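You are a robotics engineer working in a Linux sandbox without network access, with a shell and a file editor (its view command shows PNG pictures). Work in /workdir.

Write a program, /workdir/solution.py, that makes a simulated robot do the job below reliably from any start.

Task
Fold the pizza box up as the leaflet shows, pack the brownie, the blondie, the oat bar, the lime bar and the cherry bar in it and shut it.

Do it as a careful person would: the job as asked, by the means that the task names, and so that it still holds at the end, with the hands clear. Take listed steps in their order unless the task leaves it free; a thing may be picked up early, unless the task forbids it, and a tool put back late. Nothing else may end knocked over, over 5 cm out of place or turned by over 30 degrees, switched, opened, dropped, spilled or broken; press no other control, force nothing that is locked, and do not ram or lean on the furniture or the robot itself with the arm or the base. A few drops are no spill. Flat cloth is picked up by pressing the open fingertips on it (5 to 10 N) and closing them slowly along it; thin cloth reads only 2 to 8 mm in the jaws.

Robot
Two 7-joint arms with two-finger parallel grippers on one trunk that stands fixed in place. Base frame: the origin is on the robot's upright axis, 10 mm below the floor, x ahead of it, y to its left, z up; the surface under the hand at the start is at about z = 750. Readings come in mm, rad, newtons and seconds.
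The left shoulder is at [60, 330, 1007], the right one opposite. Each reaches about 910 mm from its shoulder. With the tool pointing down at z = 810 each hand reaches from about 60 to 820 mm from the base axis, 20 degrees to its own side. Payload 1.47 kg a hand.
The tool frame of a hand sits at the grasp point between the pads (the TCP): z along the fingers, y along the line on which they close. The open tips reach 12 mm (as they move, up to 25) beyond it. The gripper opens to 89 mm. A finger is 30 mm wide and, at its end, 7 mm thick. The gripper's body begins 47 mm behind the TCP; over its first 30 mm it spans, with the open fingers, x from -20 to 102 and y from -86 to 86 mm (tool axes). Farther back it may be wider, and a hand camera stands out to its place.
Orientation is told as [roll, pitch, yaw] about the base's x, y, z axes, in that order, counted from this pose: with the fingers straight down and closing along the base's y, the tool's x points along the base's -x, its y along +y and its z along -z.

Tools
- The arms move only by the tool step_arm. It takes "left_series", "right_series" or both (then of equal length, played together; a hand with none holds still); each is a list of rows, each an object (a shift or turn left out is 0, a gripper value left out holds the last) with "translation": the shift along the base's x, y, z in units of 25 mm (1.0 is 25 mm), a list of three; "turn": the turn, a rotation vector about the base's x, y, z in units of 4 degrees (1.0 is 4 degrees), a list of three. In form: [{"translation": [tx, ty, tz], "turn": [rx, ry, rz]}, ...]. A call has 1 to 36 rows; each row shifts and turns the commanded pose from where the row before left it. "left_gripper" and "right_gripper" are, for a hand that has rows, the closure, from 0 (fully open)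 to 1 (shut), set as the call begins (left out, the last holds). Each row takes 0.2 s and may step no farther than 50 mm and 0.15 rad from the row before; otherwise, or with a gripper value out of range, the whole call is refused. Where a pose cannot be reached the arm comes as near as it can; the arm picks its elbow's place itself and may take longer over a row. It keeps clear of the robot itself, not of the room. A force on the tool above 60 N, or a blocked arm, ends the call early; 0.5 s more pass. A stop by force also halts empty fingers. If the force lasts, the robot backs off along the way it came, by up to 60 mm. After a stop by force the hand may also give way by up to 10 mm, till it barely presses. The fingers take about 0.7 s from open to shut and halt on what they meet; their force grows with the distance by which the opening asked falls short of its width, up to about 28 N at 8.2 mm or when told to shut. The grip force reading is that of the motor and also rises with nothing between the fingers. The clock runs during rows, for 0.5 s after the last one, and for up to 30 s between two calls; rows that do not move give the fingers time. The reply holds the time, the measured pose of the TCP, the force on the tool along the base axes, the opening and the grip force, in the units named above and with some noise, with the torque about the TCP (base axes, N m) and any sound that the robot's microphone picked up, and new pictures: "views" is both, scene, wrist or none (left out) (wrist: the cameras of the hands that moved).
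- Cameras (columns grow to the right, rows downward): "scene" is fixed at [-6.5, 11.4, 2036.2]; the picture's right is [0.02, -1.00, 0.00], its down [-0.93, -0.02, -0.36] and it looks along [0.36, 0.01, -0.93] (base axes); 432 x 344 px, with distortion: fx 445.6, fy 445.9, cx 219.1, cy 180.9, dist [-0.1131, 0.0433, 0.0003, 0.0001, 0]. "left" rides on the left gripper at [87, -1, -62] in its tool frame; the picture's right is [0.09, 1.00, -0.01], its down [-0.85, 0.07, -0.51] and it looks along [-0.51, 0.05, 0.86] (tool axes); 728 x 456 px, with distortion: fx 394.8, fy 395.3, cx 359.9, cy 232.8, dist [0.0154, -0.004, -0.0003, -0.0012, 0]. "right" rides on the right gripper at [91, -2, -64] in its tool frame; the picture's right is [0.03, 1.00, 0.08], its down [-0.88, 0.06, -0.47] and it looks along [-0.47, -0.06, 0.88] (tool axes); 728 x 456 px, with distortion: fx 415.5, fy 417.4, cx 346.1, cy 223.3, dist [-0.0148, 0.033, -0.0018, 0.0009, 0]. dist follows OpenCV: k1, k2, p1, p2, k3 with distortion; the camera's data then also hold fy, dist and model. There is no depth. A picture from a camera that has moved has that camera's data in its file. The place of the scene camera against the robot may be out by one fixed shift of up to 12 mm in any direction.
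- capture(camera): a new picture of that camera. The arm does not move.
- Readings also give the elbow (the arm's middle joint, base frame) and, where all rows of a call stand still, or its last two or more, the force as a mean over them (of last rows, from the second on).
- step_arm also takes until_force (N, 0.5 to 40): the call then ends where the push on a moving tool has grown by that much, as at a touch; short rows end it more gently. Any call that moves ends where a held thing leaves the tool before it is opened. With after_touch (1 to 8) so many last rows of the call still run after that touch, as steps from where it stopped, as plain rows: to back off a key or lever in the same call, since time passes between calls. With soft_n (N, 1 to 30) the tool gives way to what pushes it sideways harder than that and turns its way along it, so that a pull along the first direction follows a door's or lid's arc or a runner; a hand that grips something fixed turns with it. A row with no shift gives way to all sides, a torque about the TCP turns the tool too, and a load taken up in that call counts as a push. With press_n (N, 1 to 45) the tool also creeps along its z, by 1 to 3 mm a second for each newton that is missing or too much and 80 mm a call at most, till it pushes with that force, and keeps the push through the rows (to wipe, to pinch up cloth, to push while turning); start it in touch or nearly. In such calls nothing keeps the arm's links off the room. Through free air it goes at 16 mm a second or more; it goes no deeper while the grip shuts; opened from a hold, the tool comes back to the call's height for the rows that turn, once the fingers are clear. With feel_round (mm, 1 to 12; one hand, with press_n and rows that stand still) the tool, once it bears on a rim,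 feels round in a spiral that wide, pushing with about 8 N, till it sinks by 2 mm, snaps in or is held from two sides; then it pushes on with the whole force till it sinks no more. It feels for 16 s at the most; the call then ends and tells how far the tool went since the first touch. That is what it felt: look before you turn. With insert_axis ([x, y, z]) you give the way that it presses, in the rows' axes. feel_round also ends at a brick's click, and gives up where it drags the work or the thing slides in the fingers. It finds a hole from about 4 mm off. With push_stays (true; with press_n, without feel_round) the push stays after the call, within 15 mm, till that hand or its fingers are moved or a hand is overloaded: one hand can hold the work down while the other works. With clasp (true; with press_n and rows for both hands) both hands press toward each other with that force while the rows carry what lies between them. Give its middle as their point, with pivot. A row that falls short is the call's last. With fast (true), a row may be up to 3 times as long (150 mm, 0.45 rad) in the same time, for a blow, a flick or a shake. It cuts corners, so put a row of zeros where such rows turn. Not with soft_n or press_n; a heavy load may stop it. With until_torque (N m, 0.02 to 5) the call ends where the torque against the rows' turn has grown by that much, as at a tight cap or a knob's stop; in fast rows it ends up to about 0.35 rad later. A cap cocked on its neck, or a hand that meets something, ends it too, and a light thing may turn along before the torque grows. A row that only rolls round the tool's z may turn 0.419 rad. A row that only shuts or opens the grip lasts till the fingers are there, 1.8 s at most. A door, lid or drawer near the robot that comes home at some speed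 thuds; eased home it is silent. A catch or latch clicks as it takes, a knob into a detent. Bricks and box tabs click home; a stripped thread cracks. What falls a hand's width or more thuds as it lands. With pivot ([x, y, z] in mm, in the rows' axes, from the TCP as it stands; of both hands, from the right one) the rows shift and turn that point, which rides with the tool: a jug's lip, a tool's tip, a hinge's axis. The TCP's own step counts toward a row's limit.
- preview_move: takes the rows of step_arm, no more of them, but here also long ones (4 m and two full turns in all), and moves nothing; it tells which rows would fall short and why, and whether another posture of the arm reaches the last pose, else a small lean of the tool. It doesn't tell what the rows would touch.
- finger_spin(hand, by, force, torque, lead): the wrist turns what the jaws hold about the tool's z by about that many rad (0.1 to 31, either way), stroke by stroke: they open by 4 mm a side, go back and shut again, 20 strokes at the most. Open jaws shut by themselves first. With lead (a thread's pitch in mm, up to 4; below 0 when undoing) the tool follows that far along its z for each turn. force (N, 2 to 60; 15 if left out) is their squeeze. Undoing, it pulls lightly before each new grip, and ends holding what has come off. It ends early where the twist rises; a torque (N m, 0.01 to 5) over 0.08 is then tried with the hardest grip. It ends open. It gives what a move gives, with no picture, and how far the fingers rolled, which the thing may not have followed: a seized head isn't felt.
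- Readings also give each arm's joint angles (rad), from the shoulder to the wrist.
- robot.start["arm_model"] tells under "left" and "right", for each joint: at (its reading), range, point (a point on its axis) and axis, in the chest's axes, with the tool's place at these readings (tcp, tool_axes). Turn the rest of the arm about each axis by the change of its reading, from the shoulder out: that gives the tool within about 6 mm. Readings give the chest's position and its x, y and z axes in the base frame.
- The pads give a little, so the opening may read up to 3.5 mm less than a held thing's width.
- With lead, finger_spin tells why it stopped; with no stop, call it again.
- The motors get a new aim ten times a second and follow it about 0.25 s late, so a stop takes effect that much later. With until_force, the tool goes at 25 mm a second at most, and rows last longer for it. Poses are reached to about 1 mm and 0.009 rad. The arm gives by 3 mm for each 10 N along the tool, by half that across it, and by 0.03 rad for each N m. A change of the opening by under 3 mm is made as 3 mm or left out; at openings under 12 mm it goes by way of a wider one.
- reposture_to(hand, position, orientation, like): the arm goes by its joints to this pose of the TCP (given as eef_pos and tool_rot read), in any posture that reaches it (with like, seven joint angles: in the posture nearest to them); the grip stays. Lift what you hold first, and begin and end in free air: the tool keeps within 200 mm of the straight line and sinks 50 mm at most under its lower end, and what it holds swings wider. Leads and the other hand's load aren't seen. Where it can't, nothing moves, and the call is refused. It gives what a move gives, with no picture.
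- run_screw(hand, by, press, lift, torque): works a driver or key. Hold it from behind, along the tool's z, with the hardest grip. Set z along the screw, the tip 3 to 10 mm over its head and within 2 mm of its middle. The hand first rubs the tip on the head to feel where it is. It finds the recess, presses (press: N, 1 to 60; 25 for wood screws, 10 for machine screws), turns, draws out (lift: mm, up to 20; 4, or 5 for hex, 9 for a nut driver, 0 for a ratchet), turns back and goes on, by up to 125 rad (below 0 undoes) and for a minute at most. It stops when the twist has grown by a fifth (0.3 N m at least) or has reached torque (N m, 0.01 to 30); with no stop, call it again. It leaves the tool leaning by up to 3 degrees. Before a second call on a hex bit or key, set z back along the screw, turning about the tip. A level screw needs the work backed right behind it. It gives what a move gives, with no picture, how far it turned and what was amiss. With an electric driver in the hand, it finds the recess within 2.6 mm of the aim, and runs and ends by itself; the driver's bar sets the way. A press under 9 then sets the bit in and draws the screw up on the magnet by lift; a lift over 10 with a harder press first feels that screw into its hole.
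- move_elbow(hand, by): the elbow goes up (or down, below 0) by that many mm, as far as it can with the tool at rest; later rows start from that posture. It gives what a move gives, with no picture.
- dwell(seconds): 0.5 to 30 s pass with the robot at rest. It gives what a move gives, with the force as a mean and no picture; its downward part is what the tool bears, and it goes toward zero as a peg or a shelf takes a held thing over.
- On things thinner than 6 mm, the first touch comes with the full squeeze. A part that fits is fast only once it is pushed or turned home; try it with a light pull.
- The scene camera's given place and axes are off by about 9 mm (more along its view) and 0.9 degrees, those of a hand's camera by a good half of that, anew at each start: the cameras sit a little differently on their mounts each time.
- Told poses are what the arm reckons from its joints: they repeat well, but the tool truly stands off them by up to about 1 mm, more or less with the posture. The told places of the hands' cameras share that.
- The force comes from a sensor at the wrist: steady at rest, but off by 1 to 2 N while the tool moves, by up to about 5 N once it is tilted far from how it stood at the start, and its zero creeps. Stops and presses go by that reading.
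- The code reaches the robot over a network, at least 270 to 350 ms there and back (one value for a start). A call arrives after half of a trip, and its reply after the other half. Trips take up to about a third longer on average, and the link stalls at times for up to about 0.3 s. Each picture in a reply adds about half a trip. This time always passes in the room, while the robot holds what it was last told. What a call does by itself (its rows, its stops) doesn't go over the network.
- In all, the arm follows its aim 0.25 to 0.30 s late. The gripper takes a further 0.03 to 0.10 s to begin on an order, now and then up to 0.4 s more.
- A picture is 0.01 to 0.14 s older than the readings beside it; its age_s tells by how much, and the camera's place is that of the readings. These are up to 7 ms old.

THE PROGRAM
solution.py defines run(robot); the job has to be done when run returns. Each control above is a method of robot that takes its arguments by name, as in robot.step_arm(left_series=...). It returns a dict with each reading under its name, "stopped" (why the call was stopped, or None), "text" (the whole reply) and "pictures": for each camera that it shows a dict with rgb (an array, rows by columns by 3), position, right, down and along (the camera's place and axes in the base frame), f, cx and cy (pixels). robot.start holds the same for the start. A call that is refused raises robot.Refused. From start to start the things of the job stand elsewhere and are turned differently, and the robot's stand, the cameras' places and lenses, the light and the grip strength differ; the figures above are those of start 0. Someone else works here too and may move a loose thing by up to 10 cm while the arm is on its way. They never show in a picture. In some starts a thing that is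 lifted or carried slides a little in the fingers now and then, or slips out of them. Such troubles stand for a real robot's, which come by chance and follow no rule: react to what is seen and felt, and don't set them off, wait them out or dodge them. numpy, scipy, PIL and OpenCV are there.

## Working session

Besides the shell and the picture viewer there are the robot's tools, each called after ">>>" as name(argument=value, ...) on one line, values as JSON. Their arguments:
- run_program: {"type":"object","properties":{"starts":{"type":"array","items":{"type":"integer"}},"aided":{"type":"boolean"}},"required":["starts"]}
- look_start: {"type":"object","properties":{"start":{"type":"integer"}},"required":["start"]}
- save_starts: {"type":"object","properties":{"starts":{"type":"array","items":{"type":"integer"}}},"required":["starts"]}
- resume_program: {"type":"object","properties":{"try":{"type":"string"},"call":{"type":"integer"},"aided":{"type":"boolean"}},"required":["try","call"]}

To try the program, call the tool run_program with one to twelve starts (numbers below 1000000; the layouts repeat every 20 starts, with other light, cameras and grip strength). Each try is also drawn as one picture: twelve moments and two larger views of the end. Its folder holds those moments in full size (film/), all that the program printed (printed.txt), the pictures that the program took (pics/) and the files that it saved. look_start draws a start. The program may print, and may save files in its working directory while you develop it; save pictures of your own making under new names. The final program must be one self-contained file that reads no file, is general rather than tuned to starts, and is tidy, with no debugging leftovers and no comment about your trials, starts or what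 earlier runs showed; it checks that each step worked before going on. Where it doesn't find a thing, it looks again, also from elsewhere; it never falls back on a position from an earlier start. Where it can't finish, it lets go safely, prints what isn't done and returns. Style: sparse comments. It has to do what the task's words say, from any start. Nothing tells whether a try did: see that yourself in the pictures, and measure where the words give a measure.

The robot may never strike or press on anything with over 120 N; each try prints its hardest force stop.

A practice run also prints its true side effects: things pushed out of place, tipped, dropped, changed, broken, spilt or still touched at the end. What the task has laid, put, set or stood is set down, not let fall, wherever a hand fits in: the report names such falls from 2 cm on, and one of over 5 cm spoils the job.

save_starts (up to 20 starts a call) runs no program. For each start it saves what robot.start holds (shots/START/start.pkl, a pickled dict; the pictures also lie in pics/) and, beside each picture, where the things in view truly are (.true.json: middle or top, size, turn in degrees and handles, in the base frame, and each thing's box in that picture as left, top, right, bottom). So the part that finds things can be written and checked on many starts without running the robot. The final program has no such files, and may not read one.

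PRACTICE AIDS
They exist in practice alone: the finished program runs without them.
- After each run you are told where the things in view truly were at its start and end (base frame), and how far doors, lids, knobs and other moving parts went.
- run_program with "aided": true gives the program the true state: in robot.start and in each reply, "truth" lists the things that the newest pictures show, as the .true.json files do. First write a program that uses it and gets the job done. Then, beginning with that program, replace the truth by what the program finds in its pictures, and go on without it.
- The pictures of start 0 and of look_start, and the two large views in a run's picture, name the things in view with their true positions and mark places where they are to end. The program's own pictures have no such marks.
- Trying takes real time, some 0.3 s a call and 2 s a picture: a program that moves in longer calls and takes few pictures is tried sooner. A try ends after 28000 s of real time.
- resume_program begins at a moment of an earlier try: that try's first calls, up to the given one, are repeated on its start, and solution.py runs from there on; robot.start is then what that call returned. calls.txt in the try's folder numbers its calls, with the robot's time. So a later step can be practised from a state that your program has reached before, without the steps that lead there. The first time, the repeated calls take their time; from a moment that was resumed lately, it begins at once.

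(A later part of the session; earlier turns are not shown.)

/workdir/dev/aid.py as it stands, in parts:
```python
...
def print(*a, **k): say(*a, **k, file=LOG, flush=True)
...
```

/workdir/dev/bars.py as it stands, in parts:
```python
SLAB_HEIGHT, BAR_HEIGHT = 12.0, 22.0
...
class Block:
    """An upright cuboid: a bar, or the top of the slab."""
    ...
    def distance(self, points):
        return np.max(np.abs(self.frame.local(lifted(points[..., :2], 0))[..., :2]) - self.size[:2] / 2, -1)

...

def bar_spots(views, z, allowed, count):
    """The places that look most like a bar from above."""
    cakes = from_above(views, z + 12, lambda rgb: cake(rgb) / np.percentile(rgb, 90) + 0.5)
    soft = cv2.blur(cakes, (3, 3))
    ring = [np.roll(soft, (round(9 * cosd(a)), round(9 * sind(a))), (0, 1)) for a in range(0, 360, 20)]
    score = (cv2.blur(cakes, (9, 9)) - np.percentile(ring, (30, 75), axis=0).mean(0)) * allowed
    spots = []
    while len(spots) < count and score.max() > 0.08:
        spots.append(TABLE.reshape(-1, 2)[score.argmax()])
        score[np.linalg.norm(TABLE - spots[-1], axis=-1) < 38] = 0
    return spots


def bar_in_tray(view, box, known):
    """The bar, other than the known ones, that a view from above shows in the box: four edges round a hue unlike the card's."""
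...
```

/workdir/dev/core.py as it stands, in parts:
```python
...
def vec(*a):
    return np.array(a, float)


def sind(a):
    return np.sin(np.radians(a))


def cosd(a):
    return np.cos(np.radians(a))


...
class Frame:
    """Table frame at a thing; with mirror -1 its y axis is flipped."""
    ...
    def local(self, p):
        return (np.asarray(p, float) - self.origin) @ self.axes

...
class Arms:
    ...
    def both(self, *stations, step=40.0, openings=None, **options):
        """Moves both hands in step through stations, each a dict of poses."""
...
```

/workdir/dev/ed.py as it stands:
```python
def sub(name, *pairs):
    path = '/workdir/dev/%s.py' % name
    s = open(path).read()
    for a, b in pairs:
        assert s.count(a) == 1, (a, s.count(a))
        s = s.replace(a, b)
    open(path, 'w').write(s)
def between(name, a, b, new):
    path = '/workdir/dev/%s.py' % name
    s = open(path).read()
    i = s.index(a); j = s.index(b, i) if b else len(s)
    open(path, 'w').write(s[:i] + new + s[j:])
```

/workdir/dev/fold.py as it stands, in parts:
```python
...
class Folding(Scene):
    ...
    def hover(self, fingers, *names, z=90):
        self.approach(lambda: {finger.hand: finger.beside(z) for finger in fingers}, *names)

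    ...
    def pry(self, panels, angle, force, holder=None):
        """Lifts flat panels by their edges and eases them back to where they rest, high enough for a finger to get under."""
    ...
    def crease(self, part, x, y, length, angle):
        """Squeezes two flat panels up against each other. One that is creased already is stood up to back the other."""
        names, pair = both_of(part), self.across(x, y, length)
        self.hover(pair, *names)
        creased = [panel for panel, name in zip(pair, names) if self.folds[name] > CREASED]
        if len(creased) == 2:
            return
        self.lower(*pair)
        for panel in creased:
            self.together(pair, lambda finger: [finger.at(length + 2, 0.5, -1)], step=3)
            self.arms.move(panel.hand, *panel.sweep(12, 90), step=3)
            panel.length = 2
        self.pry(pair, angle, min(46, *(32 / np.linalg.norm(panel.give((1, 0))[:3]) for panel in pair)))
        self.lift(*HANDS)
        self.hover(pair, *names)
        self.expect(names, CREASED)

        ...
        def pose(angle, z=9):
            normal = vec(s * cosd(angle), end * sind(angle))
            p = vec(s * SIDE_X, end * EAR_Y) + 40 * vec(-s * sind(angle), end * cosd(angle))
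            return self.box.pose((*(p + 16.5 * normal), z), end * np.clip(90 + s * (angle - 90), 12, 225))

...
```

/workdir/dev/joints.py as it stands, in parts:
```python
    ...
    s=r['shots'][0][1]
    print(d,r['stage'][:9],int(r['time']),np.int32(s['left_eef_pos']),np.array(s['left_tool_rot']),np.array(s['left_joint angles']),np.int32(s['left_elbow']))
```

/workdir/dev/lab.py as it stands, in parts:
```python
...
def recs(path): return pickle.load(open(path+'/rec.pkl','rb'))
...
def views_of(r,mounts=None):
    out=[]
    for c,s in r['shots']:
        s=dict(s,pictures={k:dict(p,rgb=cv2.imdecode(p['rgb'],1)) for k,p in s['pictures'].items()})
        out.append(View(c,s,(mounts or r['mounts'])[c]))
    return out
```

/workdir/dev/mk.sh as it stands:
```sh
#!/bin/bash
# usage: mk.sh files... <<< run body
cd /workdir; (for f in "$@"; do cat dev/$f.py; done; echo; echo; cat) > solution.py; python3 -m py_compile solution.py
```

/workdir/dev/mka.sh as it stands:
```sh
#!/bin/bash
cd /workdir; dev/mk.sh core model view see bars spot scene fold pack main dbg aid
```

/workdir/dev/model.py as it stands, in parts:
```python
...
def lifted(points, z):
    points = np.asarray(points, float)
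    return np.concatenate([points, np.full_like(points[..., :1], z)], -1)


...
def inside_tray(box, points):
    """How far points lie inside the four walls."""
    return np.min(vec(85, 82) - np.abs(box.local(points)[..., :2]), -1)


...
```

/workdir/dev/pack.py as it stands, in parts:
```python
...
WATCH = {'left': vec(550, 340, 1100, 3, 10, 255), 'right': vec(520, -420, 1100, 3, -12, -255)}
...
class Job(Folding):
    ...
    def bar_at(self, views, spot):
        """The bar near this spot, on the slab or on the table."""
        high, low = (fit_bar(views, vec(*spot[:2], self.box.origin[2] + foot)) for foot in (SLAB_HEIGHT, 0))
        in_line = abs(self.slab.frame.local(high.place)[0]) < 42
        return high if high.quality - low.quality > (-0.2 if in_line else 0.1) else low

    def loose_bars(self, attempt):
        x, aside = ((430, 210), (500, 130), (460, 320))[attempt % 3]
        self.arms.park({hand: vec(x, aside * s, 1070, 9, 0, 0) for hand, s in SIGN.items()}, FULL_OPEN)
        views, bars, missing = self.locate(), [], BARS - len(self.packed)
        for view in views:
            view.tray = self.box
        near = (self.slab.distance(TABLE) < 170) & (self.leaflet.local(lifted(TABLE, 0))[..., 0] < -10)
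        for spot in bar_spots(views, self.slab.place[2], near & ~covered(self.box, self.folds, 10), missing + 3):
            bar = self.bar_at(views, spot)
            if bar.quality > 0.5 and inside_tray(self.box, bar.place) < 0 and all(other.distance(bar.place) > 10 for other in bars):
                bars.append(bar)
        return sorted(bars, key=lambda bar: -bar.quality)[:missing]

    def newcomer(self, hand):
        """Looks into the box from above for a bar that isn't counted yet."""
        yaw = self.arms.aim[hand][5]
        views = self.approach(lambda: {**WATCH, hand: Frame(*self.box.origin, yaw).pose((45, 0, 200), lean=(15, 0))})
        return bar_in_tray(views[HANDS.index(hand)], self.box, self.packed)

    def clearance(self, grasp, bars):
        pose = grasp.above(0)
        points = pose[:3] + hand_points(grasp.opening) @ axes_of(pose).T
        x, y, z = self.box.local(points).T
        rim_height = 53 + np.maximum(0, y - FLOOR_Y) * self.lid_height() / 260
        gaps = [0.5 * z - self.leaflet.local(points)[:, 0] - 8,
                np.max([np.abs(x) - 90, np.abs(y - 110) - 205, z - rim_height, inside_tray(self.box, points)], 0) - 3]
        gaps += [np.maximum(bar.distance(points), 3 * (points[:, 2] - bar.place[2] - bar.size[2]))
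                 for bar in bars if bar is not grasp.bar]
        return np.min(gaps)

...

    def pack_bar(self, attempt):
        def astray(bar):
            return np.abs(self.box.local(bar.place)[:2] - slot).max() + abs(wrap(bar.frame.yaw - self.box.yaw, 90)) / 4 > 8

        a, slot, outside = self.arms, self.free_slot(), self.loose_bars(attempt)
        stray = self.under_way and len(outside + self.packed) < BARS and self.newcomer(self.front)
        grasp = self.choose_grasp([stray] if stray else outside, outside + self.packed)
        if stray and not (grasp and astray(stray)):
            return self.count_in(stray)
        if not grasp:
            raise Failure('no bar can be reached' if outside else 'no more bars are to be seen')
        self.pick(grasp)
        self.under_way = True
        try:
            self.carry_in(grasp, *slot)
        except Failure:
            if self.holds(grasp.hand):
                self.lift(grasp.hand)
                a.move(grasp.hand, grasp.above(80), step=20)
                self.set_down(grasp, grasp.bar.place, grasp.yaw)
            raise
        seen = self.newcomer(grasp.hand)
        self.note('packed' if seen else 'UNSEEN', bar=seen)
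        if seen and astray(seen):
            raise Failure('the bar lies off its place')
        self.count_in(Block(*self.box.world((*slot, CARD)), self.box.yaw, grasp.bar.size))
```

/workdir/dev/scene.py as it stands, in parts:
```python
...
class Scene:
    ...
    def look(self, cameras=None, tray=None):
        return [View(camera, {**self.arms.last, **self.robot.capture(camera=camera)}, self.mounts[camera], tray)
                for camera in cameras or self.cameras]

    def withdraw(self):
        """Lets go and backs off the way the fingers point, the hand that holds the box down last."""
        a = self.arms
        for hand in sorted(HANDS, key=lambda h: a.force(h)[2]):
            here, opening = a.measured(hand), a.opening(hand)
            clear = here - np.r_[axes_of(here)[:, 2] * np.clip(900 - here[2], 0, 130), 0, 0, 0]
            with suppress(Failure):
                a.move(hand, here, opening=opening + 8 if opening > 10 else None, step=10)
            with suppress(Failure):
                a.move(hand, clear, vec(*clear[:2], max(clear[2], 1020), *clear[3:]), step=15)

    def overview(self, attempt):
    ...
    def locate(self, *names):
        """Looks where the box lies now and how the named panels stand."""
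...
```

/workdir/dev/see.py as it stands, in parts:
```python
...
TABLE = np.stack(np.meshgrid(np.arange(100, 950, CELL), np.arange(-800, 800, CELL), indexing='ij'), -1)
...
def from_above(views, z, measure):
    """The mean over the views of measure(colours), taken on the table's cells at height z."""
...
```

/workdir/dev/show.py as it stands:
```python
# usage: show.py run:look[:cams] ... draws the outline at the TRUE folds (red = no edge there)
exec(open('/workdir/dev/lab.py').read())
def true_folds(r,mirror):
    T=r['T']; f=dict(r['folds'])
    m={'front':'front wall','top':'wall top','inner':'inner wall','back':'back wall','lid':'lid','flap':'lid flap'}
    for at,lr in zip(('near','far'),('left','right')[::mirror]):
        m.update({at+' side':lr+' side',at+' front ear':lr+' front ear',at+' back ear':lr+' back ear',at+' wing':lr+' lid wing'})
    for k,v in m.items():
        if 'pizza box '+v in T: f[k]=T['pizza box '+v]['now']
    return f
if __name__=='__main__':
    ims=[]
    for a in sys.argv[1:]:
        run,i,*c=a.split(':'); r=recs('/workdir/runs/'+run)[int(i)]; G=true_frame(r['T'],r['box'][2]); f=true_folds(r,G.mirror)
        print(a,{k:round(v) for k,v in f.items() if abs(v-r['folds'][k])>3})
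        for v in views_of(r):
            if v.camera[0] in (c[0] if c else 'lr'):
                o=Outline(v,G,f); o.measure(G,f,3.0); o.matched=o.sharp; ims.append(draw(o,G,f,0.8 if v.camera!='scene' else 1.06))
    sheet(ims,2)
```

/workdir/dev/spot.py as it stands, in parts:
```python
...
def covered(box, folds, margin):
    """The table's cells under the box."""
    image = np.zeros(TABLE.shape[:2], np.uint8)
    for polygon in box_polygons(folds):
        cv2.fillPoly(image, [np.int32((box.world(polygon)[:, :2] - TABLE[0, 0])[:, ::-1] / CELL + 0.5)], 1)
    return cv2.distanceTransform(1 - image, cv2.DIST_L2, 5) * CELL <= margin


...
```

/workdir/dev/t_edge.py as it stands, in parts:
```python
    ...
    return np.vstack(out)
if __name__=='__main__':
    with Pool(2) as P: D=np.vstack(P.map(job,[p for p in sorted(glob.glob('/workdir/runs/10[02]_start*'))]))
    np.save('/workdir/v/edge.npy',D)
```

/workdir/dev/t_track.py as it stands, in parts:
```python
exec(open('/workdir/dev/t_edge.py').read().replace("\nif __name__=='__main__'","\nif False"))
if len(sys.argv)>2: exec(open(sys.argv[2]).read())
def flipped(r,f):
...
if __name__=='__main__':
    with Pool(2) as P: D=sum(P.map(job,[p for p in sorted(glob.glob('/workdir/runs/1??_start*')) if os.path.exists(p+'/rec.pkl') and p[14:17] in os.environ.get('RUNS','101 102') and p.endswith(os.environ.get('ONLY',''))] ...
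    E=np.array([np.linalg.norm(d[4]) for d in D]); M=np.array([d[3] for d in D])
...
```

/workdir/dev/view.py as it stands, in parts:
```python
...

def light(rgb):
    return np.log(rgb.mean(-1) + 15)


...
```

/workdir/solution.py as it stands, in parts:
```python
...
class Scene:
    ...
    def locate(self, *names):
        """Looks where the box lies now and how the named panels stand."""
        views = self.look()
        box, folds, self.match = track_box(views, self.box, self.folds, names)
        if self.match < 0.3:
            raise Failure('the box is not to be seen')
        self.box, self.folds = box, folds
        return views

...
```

```bash
cd /workdir && python3 - <<'E'
import sys; sys.path.insert(0,'dev')
from ed import *
sub('fold', ("""        self.hover(pair, *names)
        creased =""", """        self.hover(pair, *[name for name in names if self.folds[name]])
        creased ="""), ("""        self.pry(pair, angle, min(46""", """        self.folds.update(dict.fromkeys(names, 5))
        self.pry(pair, angle, min(46"""))
between('pack', "    def newcomer(", "    def clearance(", '''    def glance(self):
        """Looks whether the box has been moved; a small shift is put down to the poorer view."""
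        before = self.box
        with suppress(Failure):
            self.locate()
        if np.linalg.norm(self.box.origin - before.origin) < 8:
            self.box = before

    def newcomer(self, hand):
        """Looks into the box from above for a bar that isn't counted yet."""
        a = self.arms
        a.both({**WATCH, hand: Frame(*self.box.origin, a.aim[hand][5]).pose((35, 0, 200), lean=(20, 0))})
        self.glance()
        return bar_in_tray(*self.look([hand]), self.box, self.packed)

''')
sub('pack', ("""        with suppress(Failure):
            self.locate()
        if np.linalg.norm(self.box.origin - F.origin) < 6:
            self.box = F
""", """        self.glance()
"""))
E
grep -B1 "no more bars" runs/107_start13/log.txt runs/106_start10/log.txt | grep ' L' | cut -c1-70
cat > dev/t_loose.py <<'E'
exec(open('/workdir/dev/t_edge.py').read().replace("\nif __name__=='__main__'","\nif False"))
for f in ('scene','fold','pack'): exec(open(f'/workdir/dev/{f}.py').read())
for a in sys.argv[1:]:
    run,i=a.split(':'); r=recs('/workdir/runs/'+run)[int(i)]; s=r['state']
    j=Job.__new__(Job); j.box=Frame(*r['box']); j.folds=r['folds']; j.slab=Block(*s['slab']); j.leaflet=Frame(*s['leaflet'])
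    views=views_of(r)
    for v in views: v.tray=j.box
    near = (j.slab.distance(TABLE) < 170) & (j.leaflet.local(lifted(TABLE, 0))[..., 0] < -10)
    print(a,[(n,r['T'][n]['centre']) for n in NAMES if n in r['T'] and inside_tray(j.box,r['T'][n]['centre'])<0])
    for spot in bar_spots(views, j.slab.place[2], near & ~covered(j.box, j.folds, 10), 9):
        b=j.bar_at(views,spot); print('  ',spot,b.place,round(b.quality,2),end='')
    print()
E
```

```text
runs/107_start13/log.txt-  L39 t=1026 ok 0.73 moved 1.0 err [ 0.2 -1.3
runs/107_start13/log.txt-  L42 t=1050 ok 0.86 moved 2.3 err [ 0.5 -1.1
runs/106_start10/log.txt-  L49 t=1112 ok 0.88 moved 0.3 err [-0.4  0.8
```

```bash
cd /workdir && python3 dev/t_loose.py 107_start13:39 107_start13:42 106_start10:49 | sed 's/  */ /g'; python3 dev/show.py 107_start13:39 107_start13:42 >/dev/null
```

```text
107_start13:39 [('lime bar', [638.0, 56.0, 753.0])]
 [620. 52.] [619.6 53.1 742.9] 0.43 [ 552. -156.] [ 552.1 -147.1 730.9] 0.24 [572. -56.] [565.5 -53.8 730.9] 0.19 [596. 120.] [591.3 127.8 730.9] 0.23 [580. -16.] [571.1 -12.7 730.9] 0.19 [ 568. -100.] [559.5 -93.1 730.9] 0.22 [ 652. -188.] [ 668.7 -197.7 730.9] 0.15 [676. -36.] [687.6 -39.7 742.9] 0.39 [ 500. -240.] [ 502.8 -249. 730.9] 0.02
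107_start13:42 [('lime bar', [638.0, 56.0, 753.0])]
 [604. 56.] [601.2 50.6 730.9] 0.32 [472. 268.] [475.4 264.2 730.9] 0.3 [600. 132.] [592.1 125.5 730.9] 0.22 [576. -44.] [566.6 -50.2 730.9] 0.21 [648. 56.] [638.6 55.6 742.9] 0.86 [ 560. -144.] [ 553.6 -133.5 730.9] 0.13 [568. -88.] [562.2 -79.3 730.9] 0.22 [696. 112.] [708.3 125.1 742.9] 0.38 [676. -24.] [695. -30.6 730.9] 0.35
106_start10:49 [('brownie', [708.0, -21.0, 766.0])]
 [736. 116.] [736.9 120.6 756.3] 0.16 [ 636. -112.] [ 631.7 -112.2 744.3] 0.18 [692. -72.] [689.6 -62.2 756.3] 0.26 [500. 304.] [501.1 301.5 744.3] 0.24 [632. 144.] [627.1 150. 744.3] 0.21 [632. 56.] [629.8 41.9 744.3] 0.15 [632. 104.] [628.3 99.3 744.3] 0.23 [732. 156.] [721.5 152.8 756.3] 0.24 [ 496. -384.] [ 497.3 -379.6 744.3] 0.35
```

View /workdir/v/b.png

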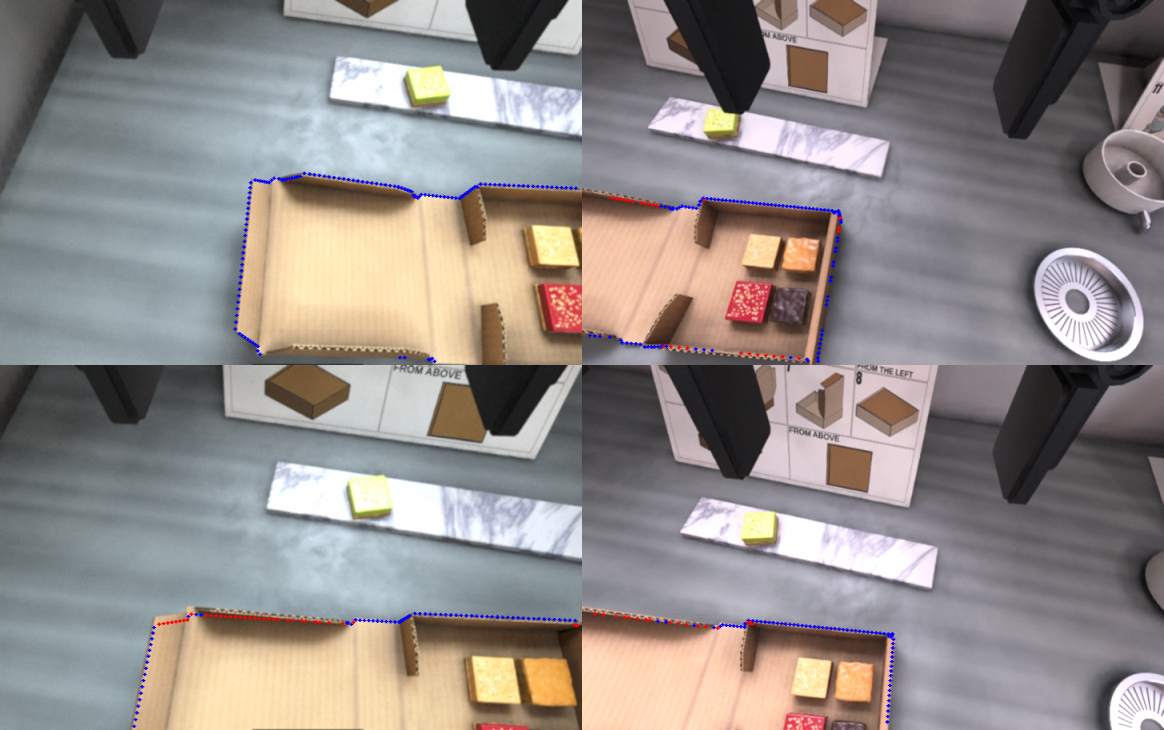

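```bash
cd /workdir && cat > dev/t_loose2.py <<'E'
exec(open('/workdir/dev/t_edge.py').read().replace("\nif __name__=='__main__'","\nif False"))
old_spots=bar_spots
def new_spots(views, z, allowed, count):
    def barlike(rgb):
        warm = rgb[..., :2].max(-1)
        hue, shade = (warm - rgb[..., 2]) / (warm + rgb[..., 2] + 20), light(rgb)
        return np.clip(np.maximum(5 * (hue - np.median(hue[allowed])), 1.5 * (np.median(shade[allowed]) - shade)), 0, 1)
    cakes = from_above(views, z + 12, barlike)
    soft = cv2.blur(cakes, (3, 3))
    ring = [np.roll(soft, (round(9 * cosd(a)), round(9 * sind(a))), (0, 1)) for a in range(0, 360, 20)]
    score = (cv2.blur(cakes, (11, 11)) - np.percentile(ring, (30, 75), axis=0).mean(0)) * allowed
    spots = []
    while len(spots) < count and score.max() > 0.08:
        spots.append(TABLE.reshape(-1, 2)[score.argmax()])
        score[np.linalg.norm(TABLE - spots[-1], axis=-1) < 38] = 0
    return spots
def mk(kh,ks):
  def f(views, z, allowed, count, slab):
    on=slab.distance(TABLE)<0
    def feat(rgb):
        warm = rgb[..., :2].max(-1)
        return np.array([(warm - rgb[..., 2]) / (warm + rgb[..., 2] + 20), -light(rgb)])
    F = from_above(views, z + 6, feat)
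    F = [x-np.where(slab.distance(TABLE)<-8,np.percentile(x[on],25),np.median(x[allowed&~on&(x!=0)])) for x in F]
    cakes=np.float32(np.clip(np.maximum(kh*F[0],ks*F[1]),0,1))
    soft = cv2.blur(cakes, (3, 3))
    ring = [np.roll(soft, (round(9 * cosd(a)), round(9 * sind(a))), (0, 1)) for a in range(0, 360, 20)]
    score = (cv2.blur(cakes, (11, 11)) - np.percentile(ring, (30, 75), axis=0).mean(0)) * allowed
    spots = []
    while len(spots) < count and score.max() > 0.08:
        spots.append(TABLE.reshape(-1, 2)[score.argmax()])
        score[np.linalg.norm(TABLE - spots[-1], axis=-1) < 38] = 0
    return spots
  return f
METH=[lambda *a: old_spots(*a[:4]),lambda *a: new_spots(*a[:4]),mk(5,1)]
def job(p):
    R=recs(p); out=[]
    for i,r in enumerate(R):
        if r['stage']!='pack_bar' or 'free' not in r or abs(r['shots'][0][1]['left_eef_pos'][2]-1070)>5 or abs(r['shots'][0][1]['right_eef_pos'][2]-1070)>5: continue
        s=r['state']; box=Frame(*r['box']); slab=Block(*s['slab']); leaflet=Frame(*s['leaflet']); views=views_of(r)
        for v in views: v.tray=box
        near = (slab.distance(TABLE) < 170) & (leaflet.local(lifted(TABLE, 0))[..., 0] < -10)& ~covered(box, r['folds'], 10)
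        B=[(n,r['T'][n]['centre']) for n in NAMES if n in r['T'] and inside_tray(box,r['T'][n]['centre'])<0]
        S=[np.array(m(views,slab.place[2],near,len(B)+3,slab)+[vec(0,0)]) for m in METH]
        for n,c in B: out.append((p[14:]+':%d'%i,n,[np.linalg.norm(s-c[:2],axis=1).min() for s in S],[np.linalg.norm(s-c[:2],axis=1).argmin()>=len(B) for s in S]))
    return out
if __name__=='__main__':
    with Pool(2) as P: D=sum(P.map(job,[p for p in sorted(glob.glob('/workdir/runs/1??_start*')) if os.path.exists(p+'/rec.pkl')],1),[])
    for k in range(len(METH)):
        for n in NAMES:
            e=np.array([d[2][k] for d in D if d[1]==n]); print(k,n,len(e),np.percentile(e,(50,90,100)),(e>12).sum(),'late',sum(d[3][k] for d in D if d[1]==n))
E
python3 dev/t_loose2.py
```

```text
0 brownie 69 [ 7.1 14.2 95.1] 17 late 3
0 blondie 61 [ 4.  10.  14.3] 3 late 0
0 oat bar 89 [ 4.5  8.6 11.7] 0 late 0
0 lime bar 73 [ 8.2 14.6 34. ] 16 late 4
0 cherry bar 58 [ 6.4  8.9 10.4] 0 late 0
1 brownie 69 [  4.1  14.2 130.1] 10 late 9
1 blondie 61 [ 2.2  6.1 12. ] 1 late 0
1 oat bar 89 [ 3.2  5.  11.7] 0 late 0
1 lime bar 73 [ 3.   5.  24.2] 2 late 0
1 cherry bar 58 [3.2 7.3 8.1] 0 late 0
2 brownie 69 [ 3.   5.7 56.2] 5 late 2
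2 blondie 61 [ 3.6  7.3 13. ] 1 late 0
2 oat bar 89 [ 4.5  8.1 15.5] 3 late 0
2 lime bar 73 [3.  7.1 9.2] 0 late 2
2 cherry bar 58 [ 4.2  8.1 10. ] 0 late 0
```

```bash
cd /workdir && python3 - <<'E'
import sys; sys.path.insert(0,'dev')
from ed import *
between('bars', "def bar_spots(", "    soft = cv2.blur", '''def bar_spots(views, slab, allowed, count):
    """The places that look most like a bar from above: warmer or darker than the slab or the table under them."""
    def excess(measure):
        field = from_above(views, slab.place[2] + BAR_HEIGHT / 2, measure)
        return field - np.where(on_slab, np.percentile(field[on_slab], 25), np.median(field[allowed & (field != 0)]))

    on_slab = slab.distance(TABLE) < -10
    cakes = np.float32(np.clip(np.maximum(5 * excess(hue), excess(lambda rgb: -light(rgb))), 0, 1))
''')
sub('bars', ("cv2.blur(cakes, (9, 9))", "cv2.blur(cakes, (11, 11))"))
sub('view', ("def light(rgb):", """def hue(rgb):
    warm = rgb[..., :2].max(-1)
    return (warm - rgb[..., 2]) / (warm + rgb[..., 2] + 20)


def light(rgb):"""))
sub('pack', ("bar_spots(views, self.slab.place[2], near & ~covered(self.box, self.folds, 10), missing + 3)", "bar_spots(views, self.slab, near & ~covered(self.box, self.folds, 10), missing + 4)"))
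s=open('dev/t_loose2.py').read()
s=s.replace("METH=[lambda *a: old_spots(*a[:4]),lambda *a: new_spots(*a[:4]),mk(5,1)]","""src=open('/workdir/dev/bars.py').read(); src=src[src.index('def bar_spots'):src.index('def bar_in_tray')]
exec(src.replace('bar_spots','v2').replace("return field - np.where(on_slab, np.percentile(field[on_slab], 25), np.median(field[allowed & (field != 0)]))","return (field!=0)*(field - np.where(on_slab, np.percentile(field[on_slab& (field != 0)], 25), np.median(field[allowed & (field != 0)])))"))
METH=[lambda v,z,al,c,s: bar_spots(v,s,al,c),lambda v,z,al,c,s: v2(v,s,al,c)]""")+"    print([(d[0],d[1],np.int32(d[2])) for d in D if d[2][1]>12])\n"
open('dev/t_loose2.py','w').write(s)
E
python3 dev/t_loose2.py
```

```text
0 brownie 69 [ 4.1  8.2 56.2] 5 late 3
0 blondie 61 [ 2.2  6.1 12. ] 2 late 0
0 oat bar 89 [ 4.1  7.4 11.7] 0 late 0
0 lime bar 73 [ 3.6  6.3 10.8] 0 late 2
0 cherry bar 58 [5.  6.7 8.1] 0 late 0
1 brownie 69 [  5.   14.2 120.1] 10 late 0
1 blondie 61 [ 2.2  6.1 12. ] 1 late 0
1 oat bar 89 [4.1 7.  9.2] 0 late 0
1 lime bar 73 [ 3.6  6.6 24.2] 2 late 0
1 cherry bar 58 [5.  6.7 8.1] 0 late 0
[('105_start2:23', 'lime bar', array([ 6, 24], dtype=int32)), ('105_start2:27', 'lime bar', array([ 6, 16], dtype=int32)), ('106_start10:27', 'brownie', array([56, 88], dtype=int32)), ('106_start10:31', 'brownie', array([56, 88], dtype=int32)), ('106_start10:31', 'blondie', array([12, 12], dtype=int32)), ('106_start10:35', 'brownie', array([51, 88], dtype=int32)), ('106_start10:41', 'brownie', array([ 8, 12], dtype=int32)), ('106_start10:45', 'brownie', array([ 47, 120], dtype=int32)), ('106_start10:49', 'brownie', array([ 53, 120], dtype=int32)), ('106_start10:52', 'brownie', array([ 5, 12], dtype=int32)), ('106_start15:23', 'brownie', array([ 3,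 14], dtype=int32)), ('106_start15:27', 'brownie', array([ 3, 14], dtype=int32)), ('106_start15:31', 'brownie', array([ 3, 14], dtype=int32))]
```

```bash
cd /workdir && cat > dev/final.py <<'E'
import re, py_compile
s = ''.join(open(f'/workdir/dev/{f}.py').read() for f in 'core model view see bars spot scene fold pack main'.split())
s = re.sub(r'(?m)^ *self\.note\(.*\n', '', s).replace('self.match', 'match')
open('/workdir/solution.py', 'w').write(s); py_compile.compile('/workdir/solution.py')
print(len(s.split('\n')), 'lines; longest', max(map(len, s.split('\n'))))
E
python3 dev/final.py && cp solution.py v/final_draft.py; echo 'def run(robot): dev_run(Dev(robot), tries=4)' | dev/mka.sh; grep -c "def glance" solution.py
```

```text
1591 lines; longest 137
1
```

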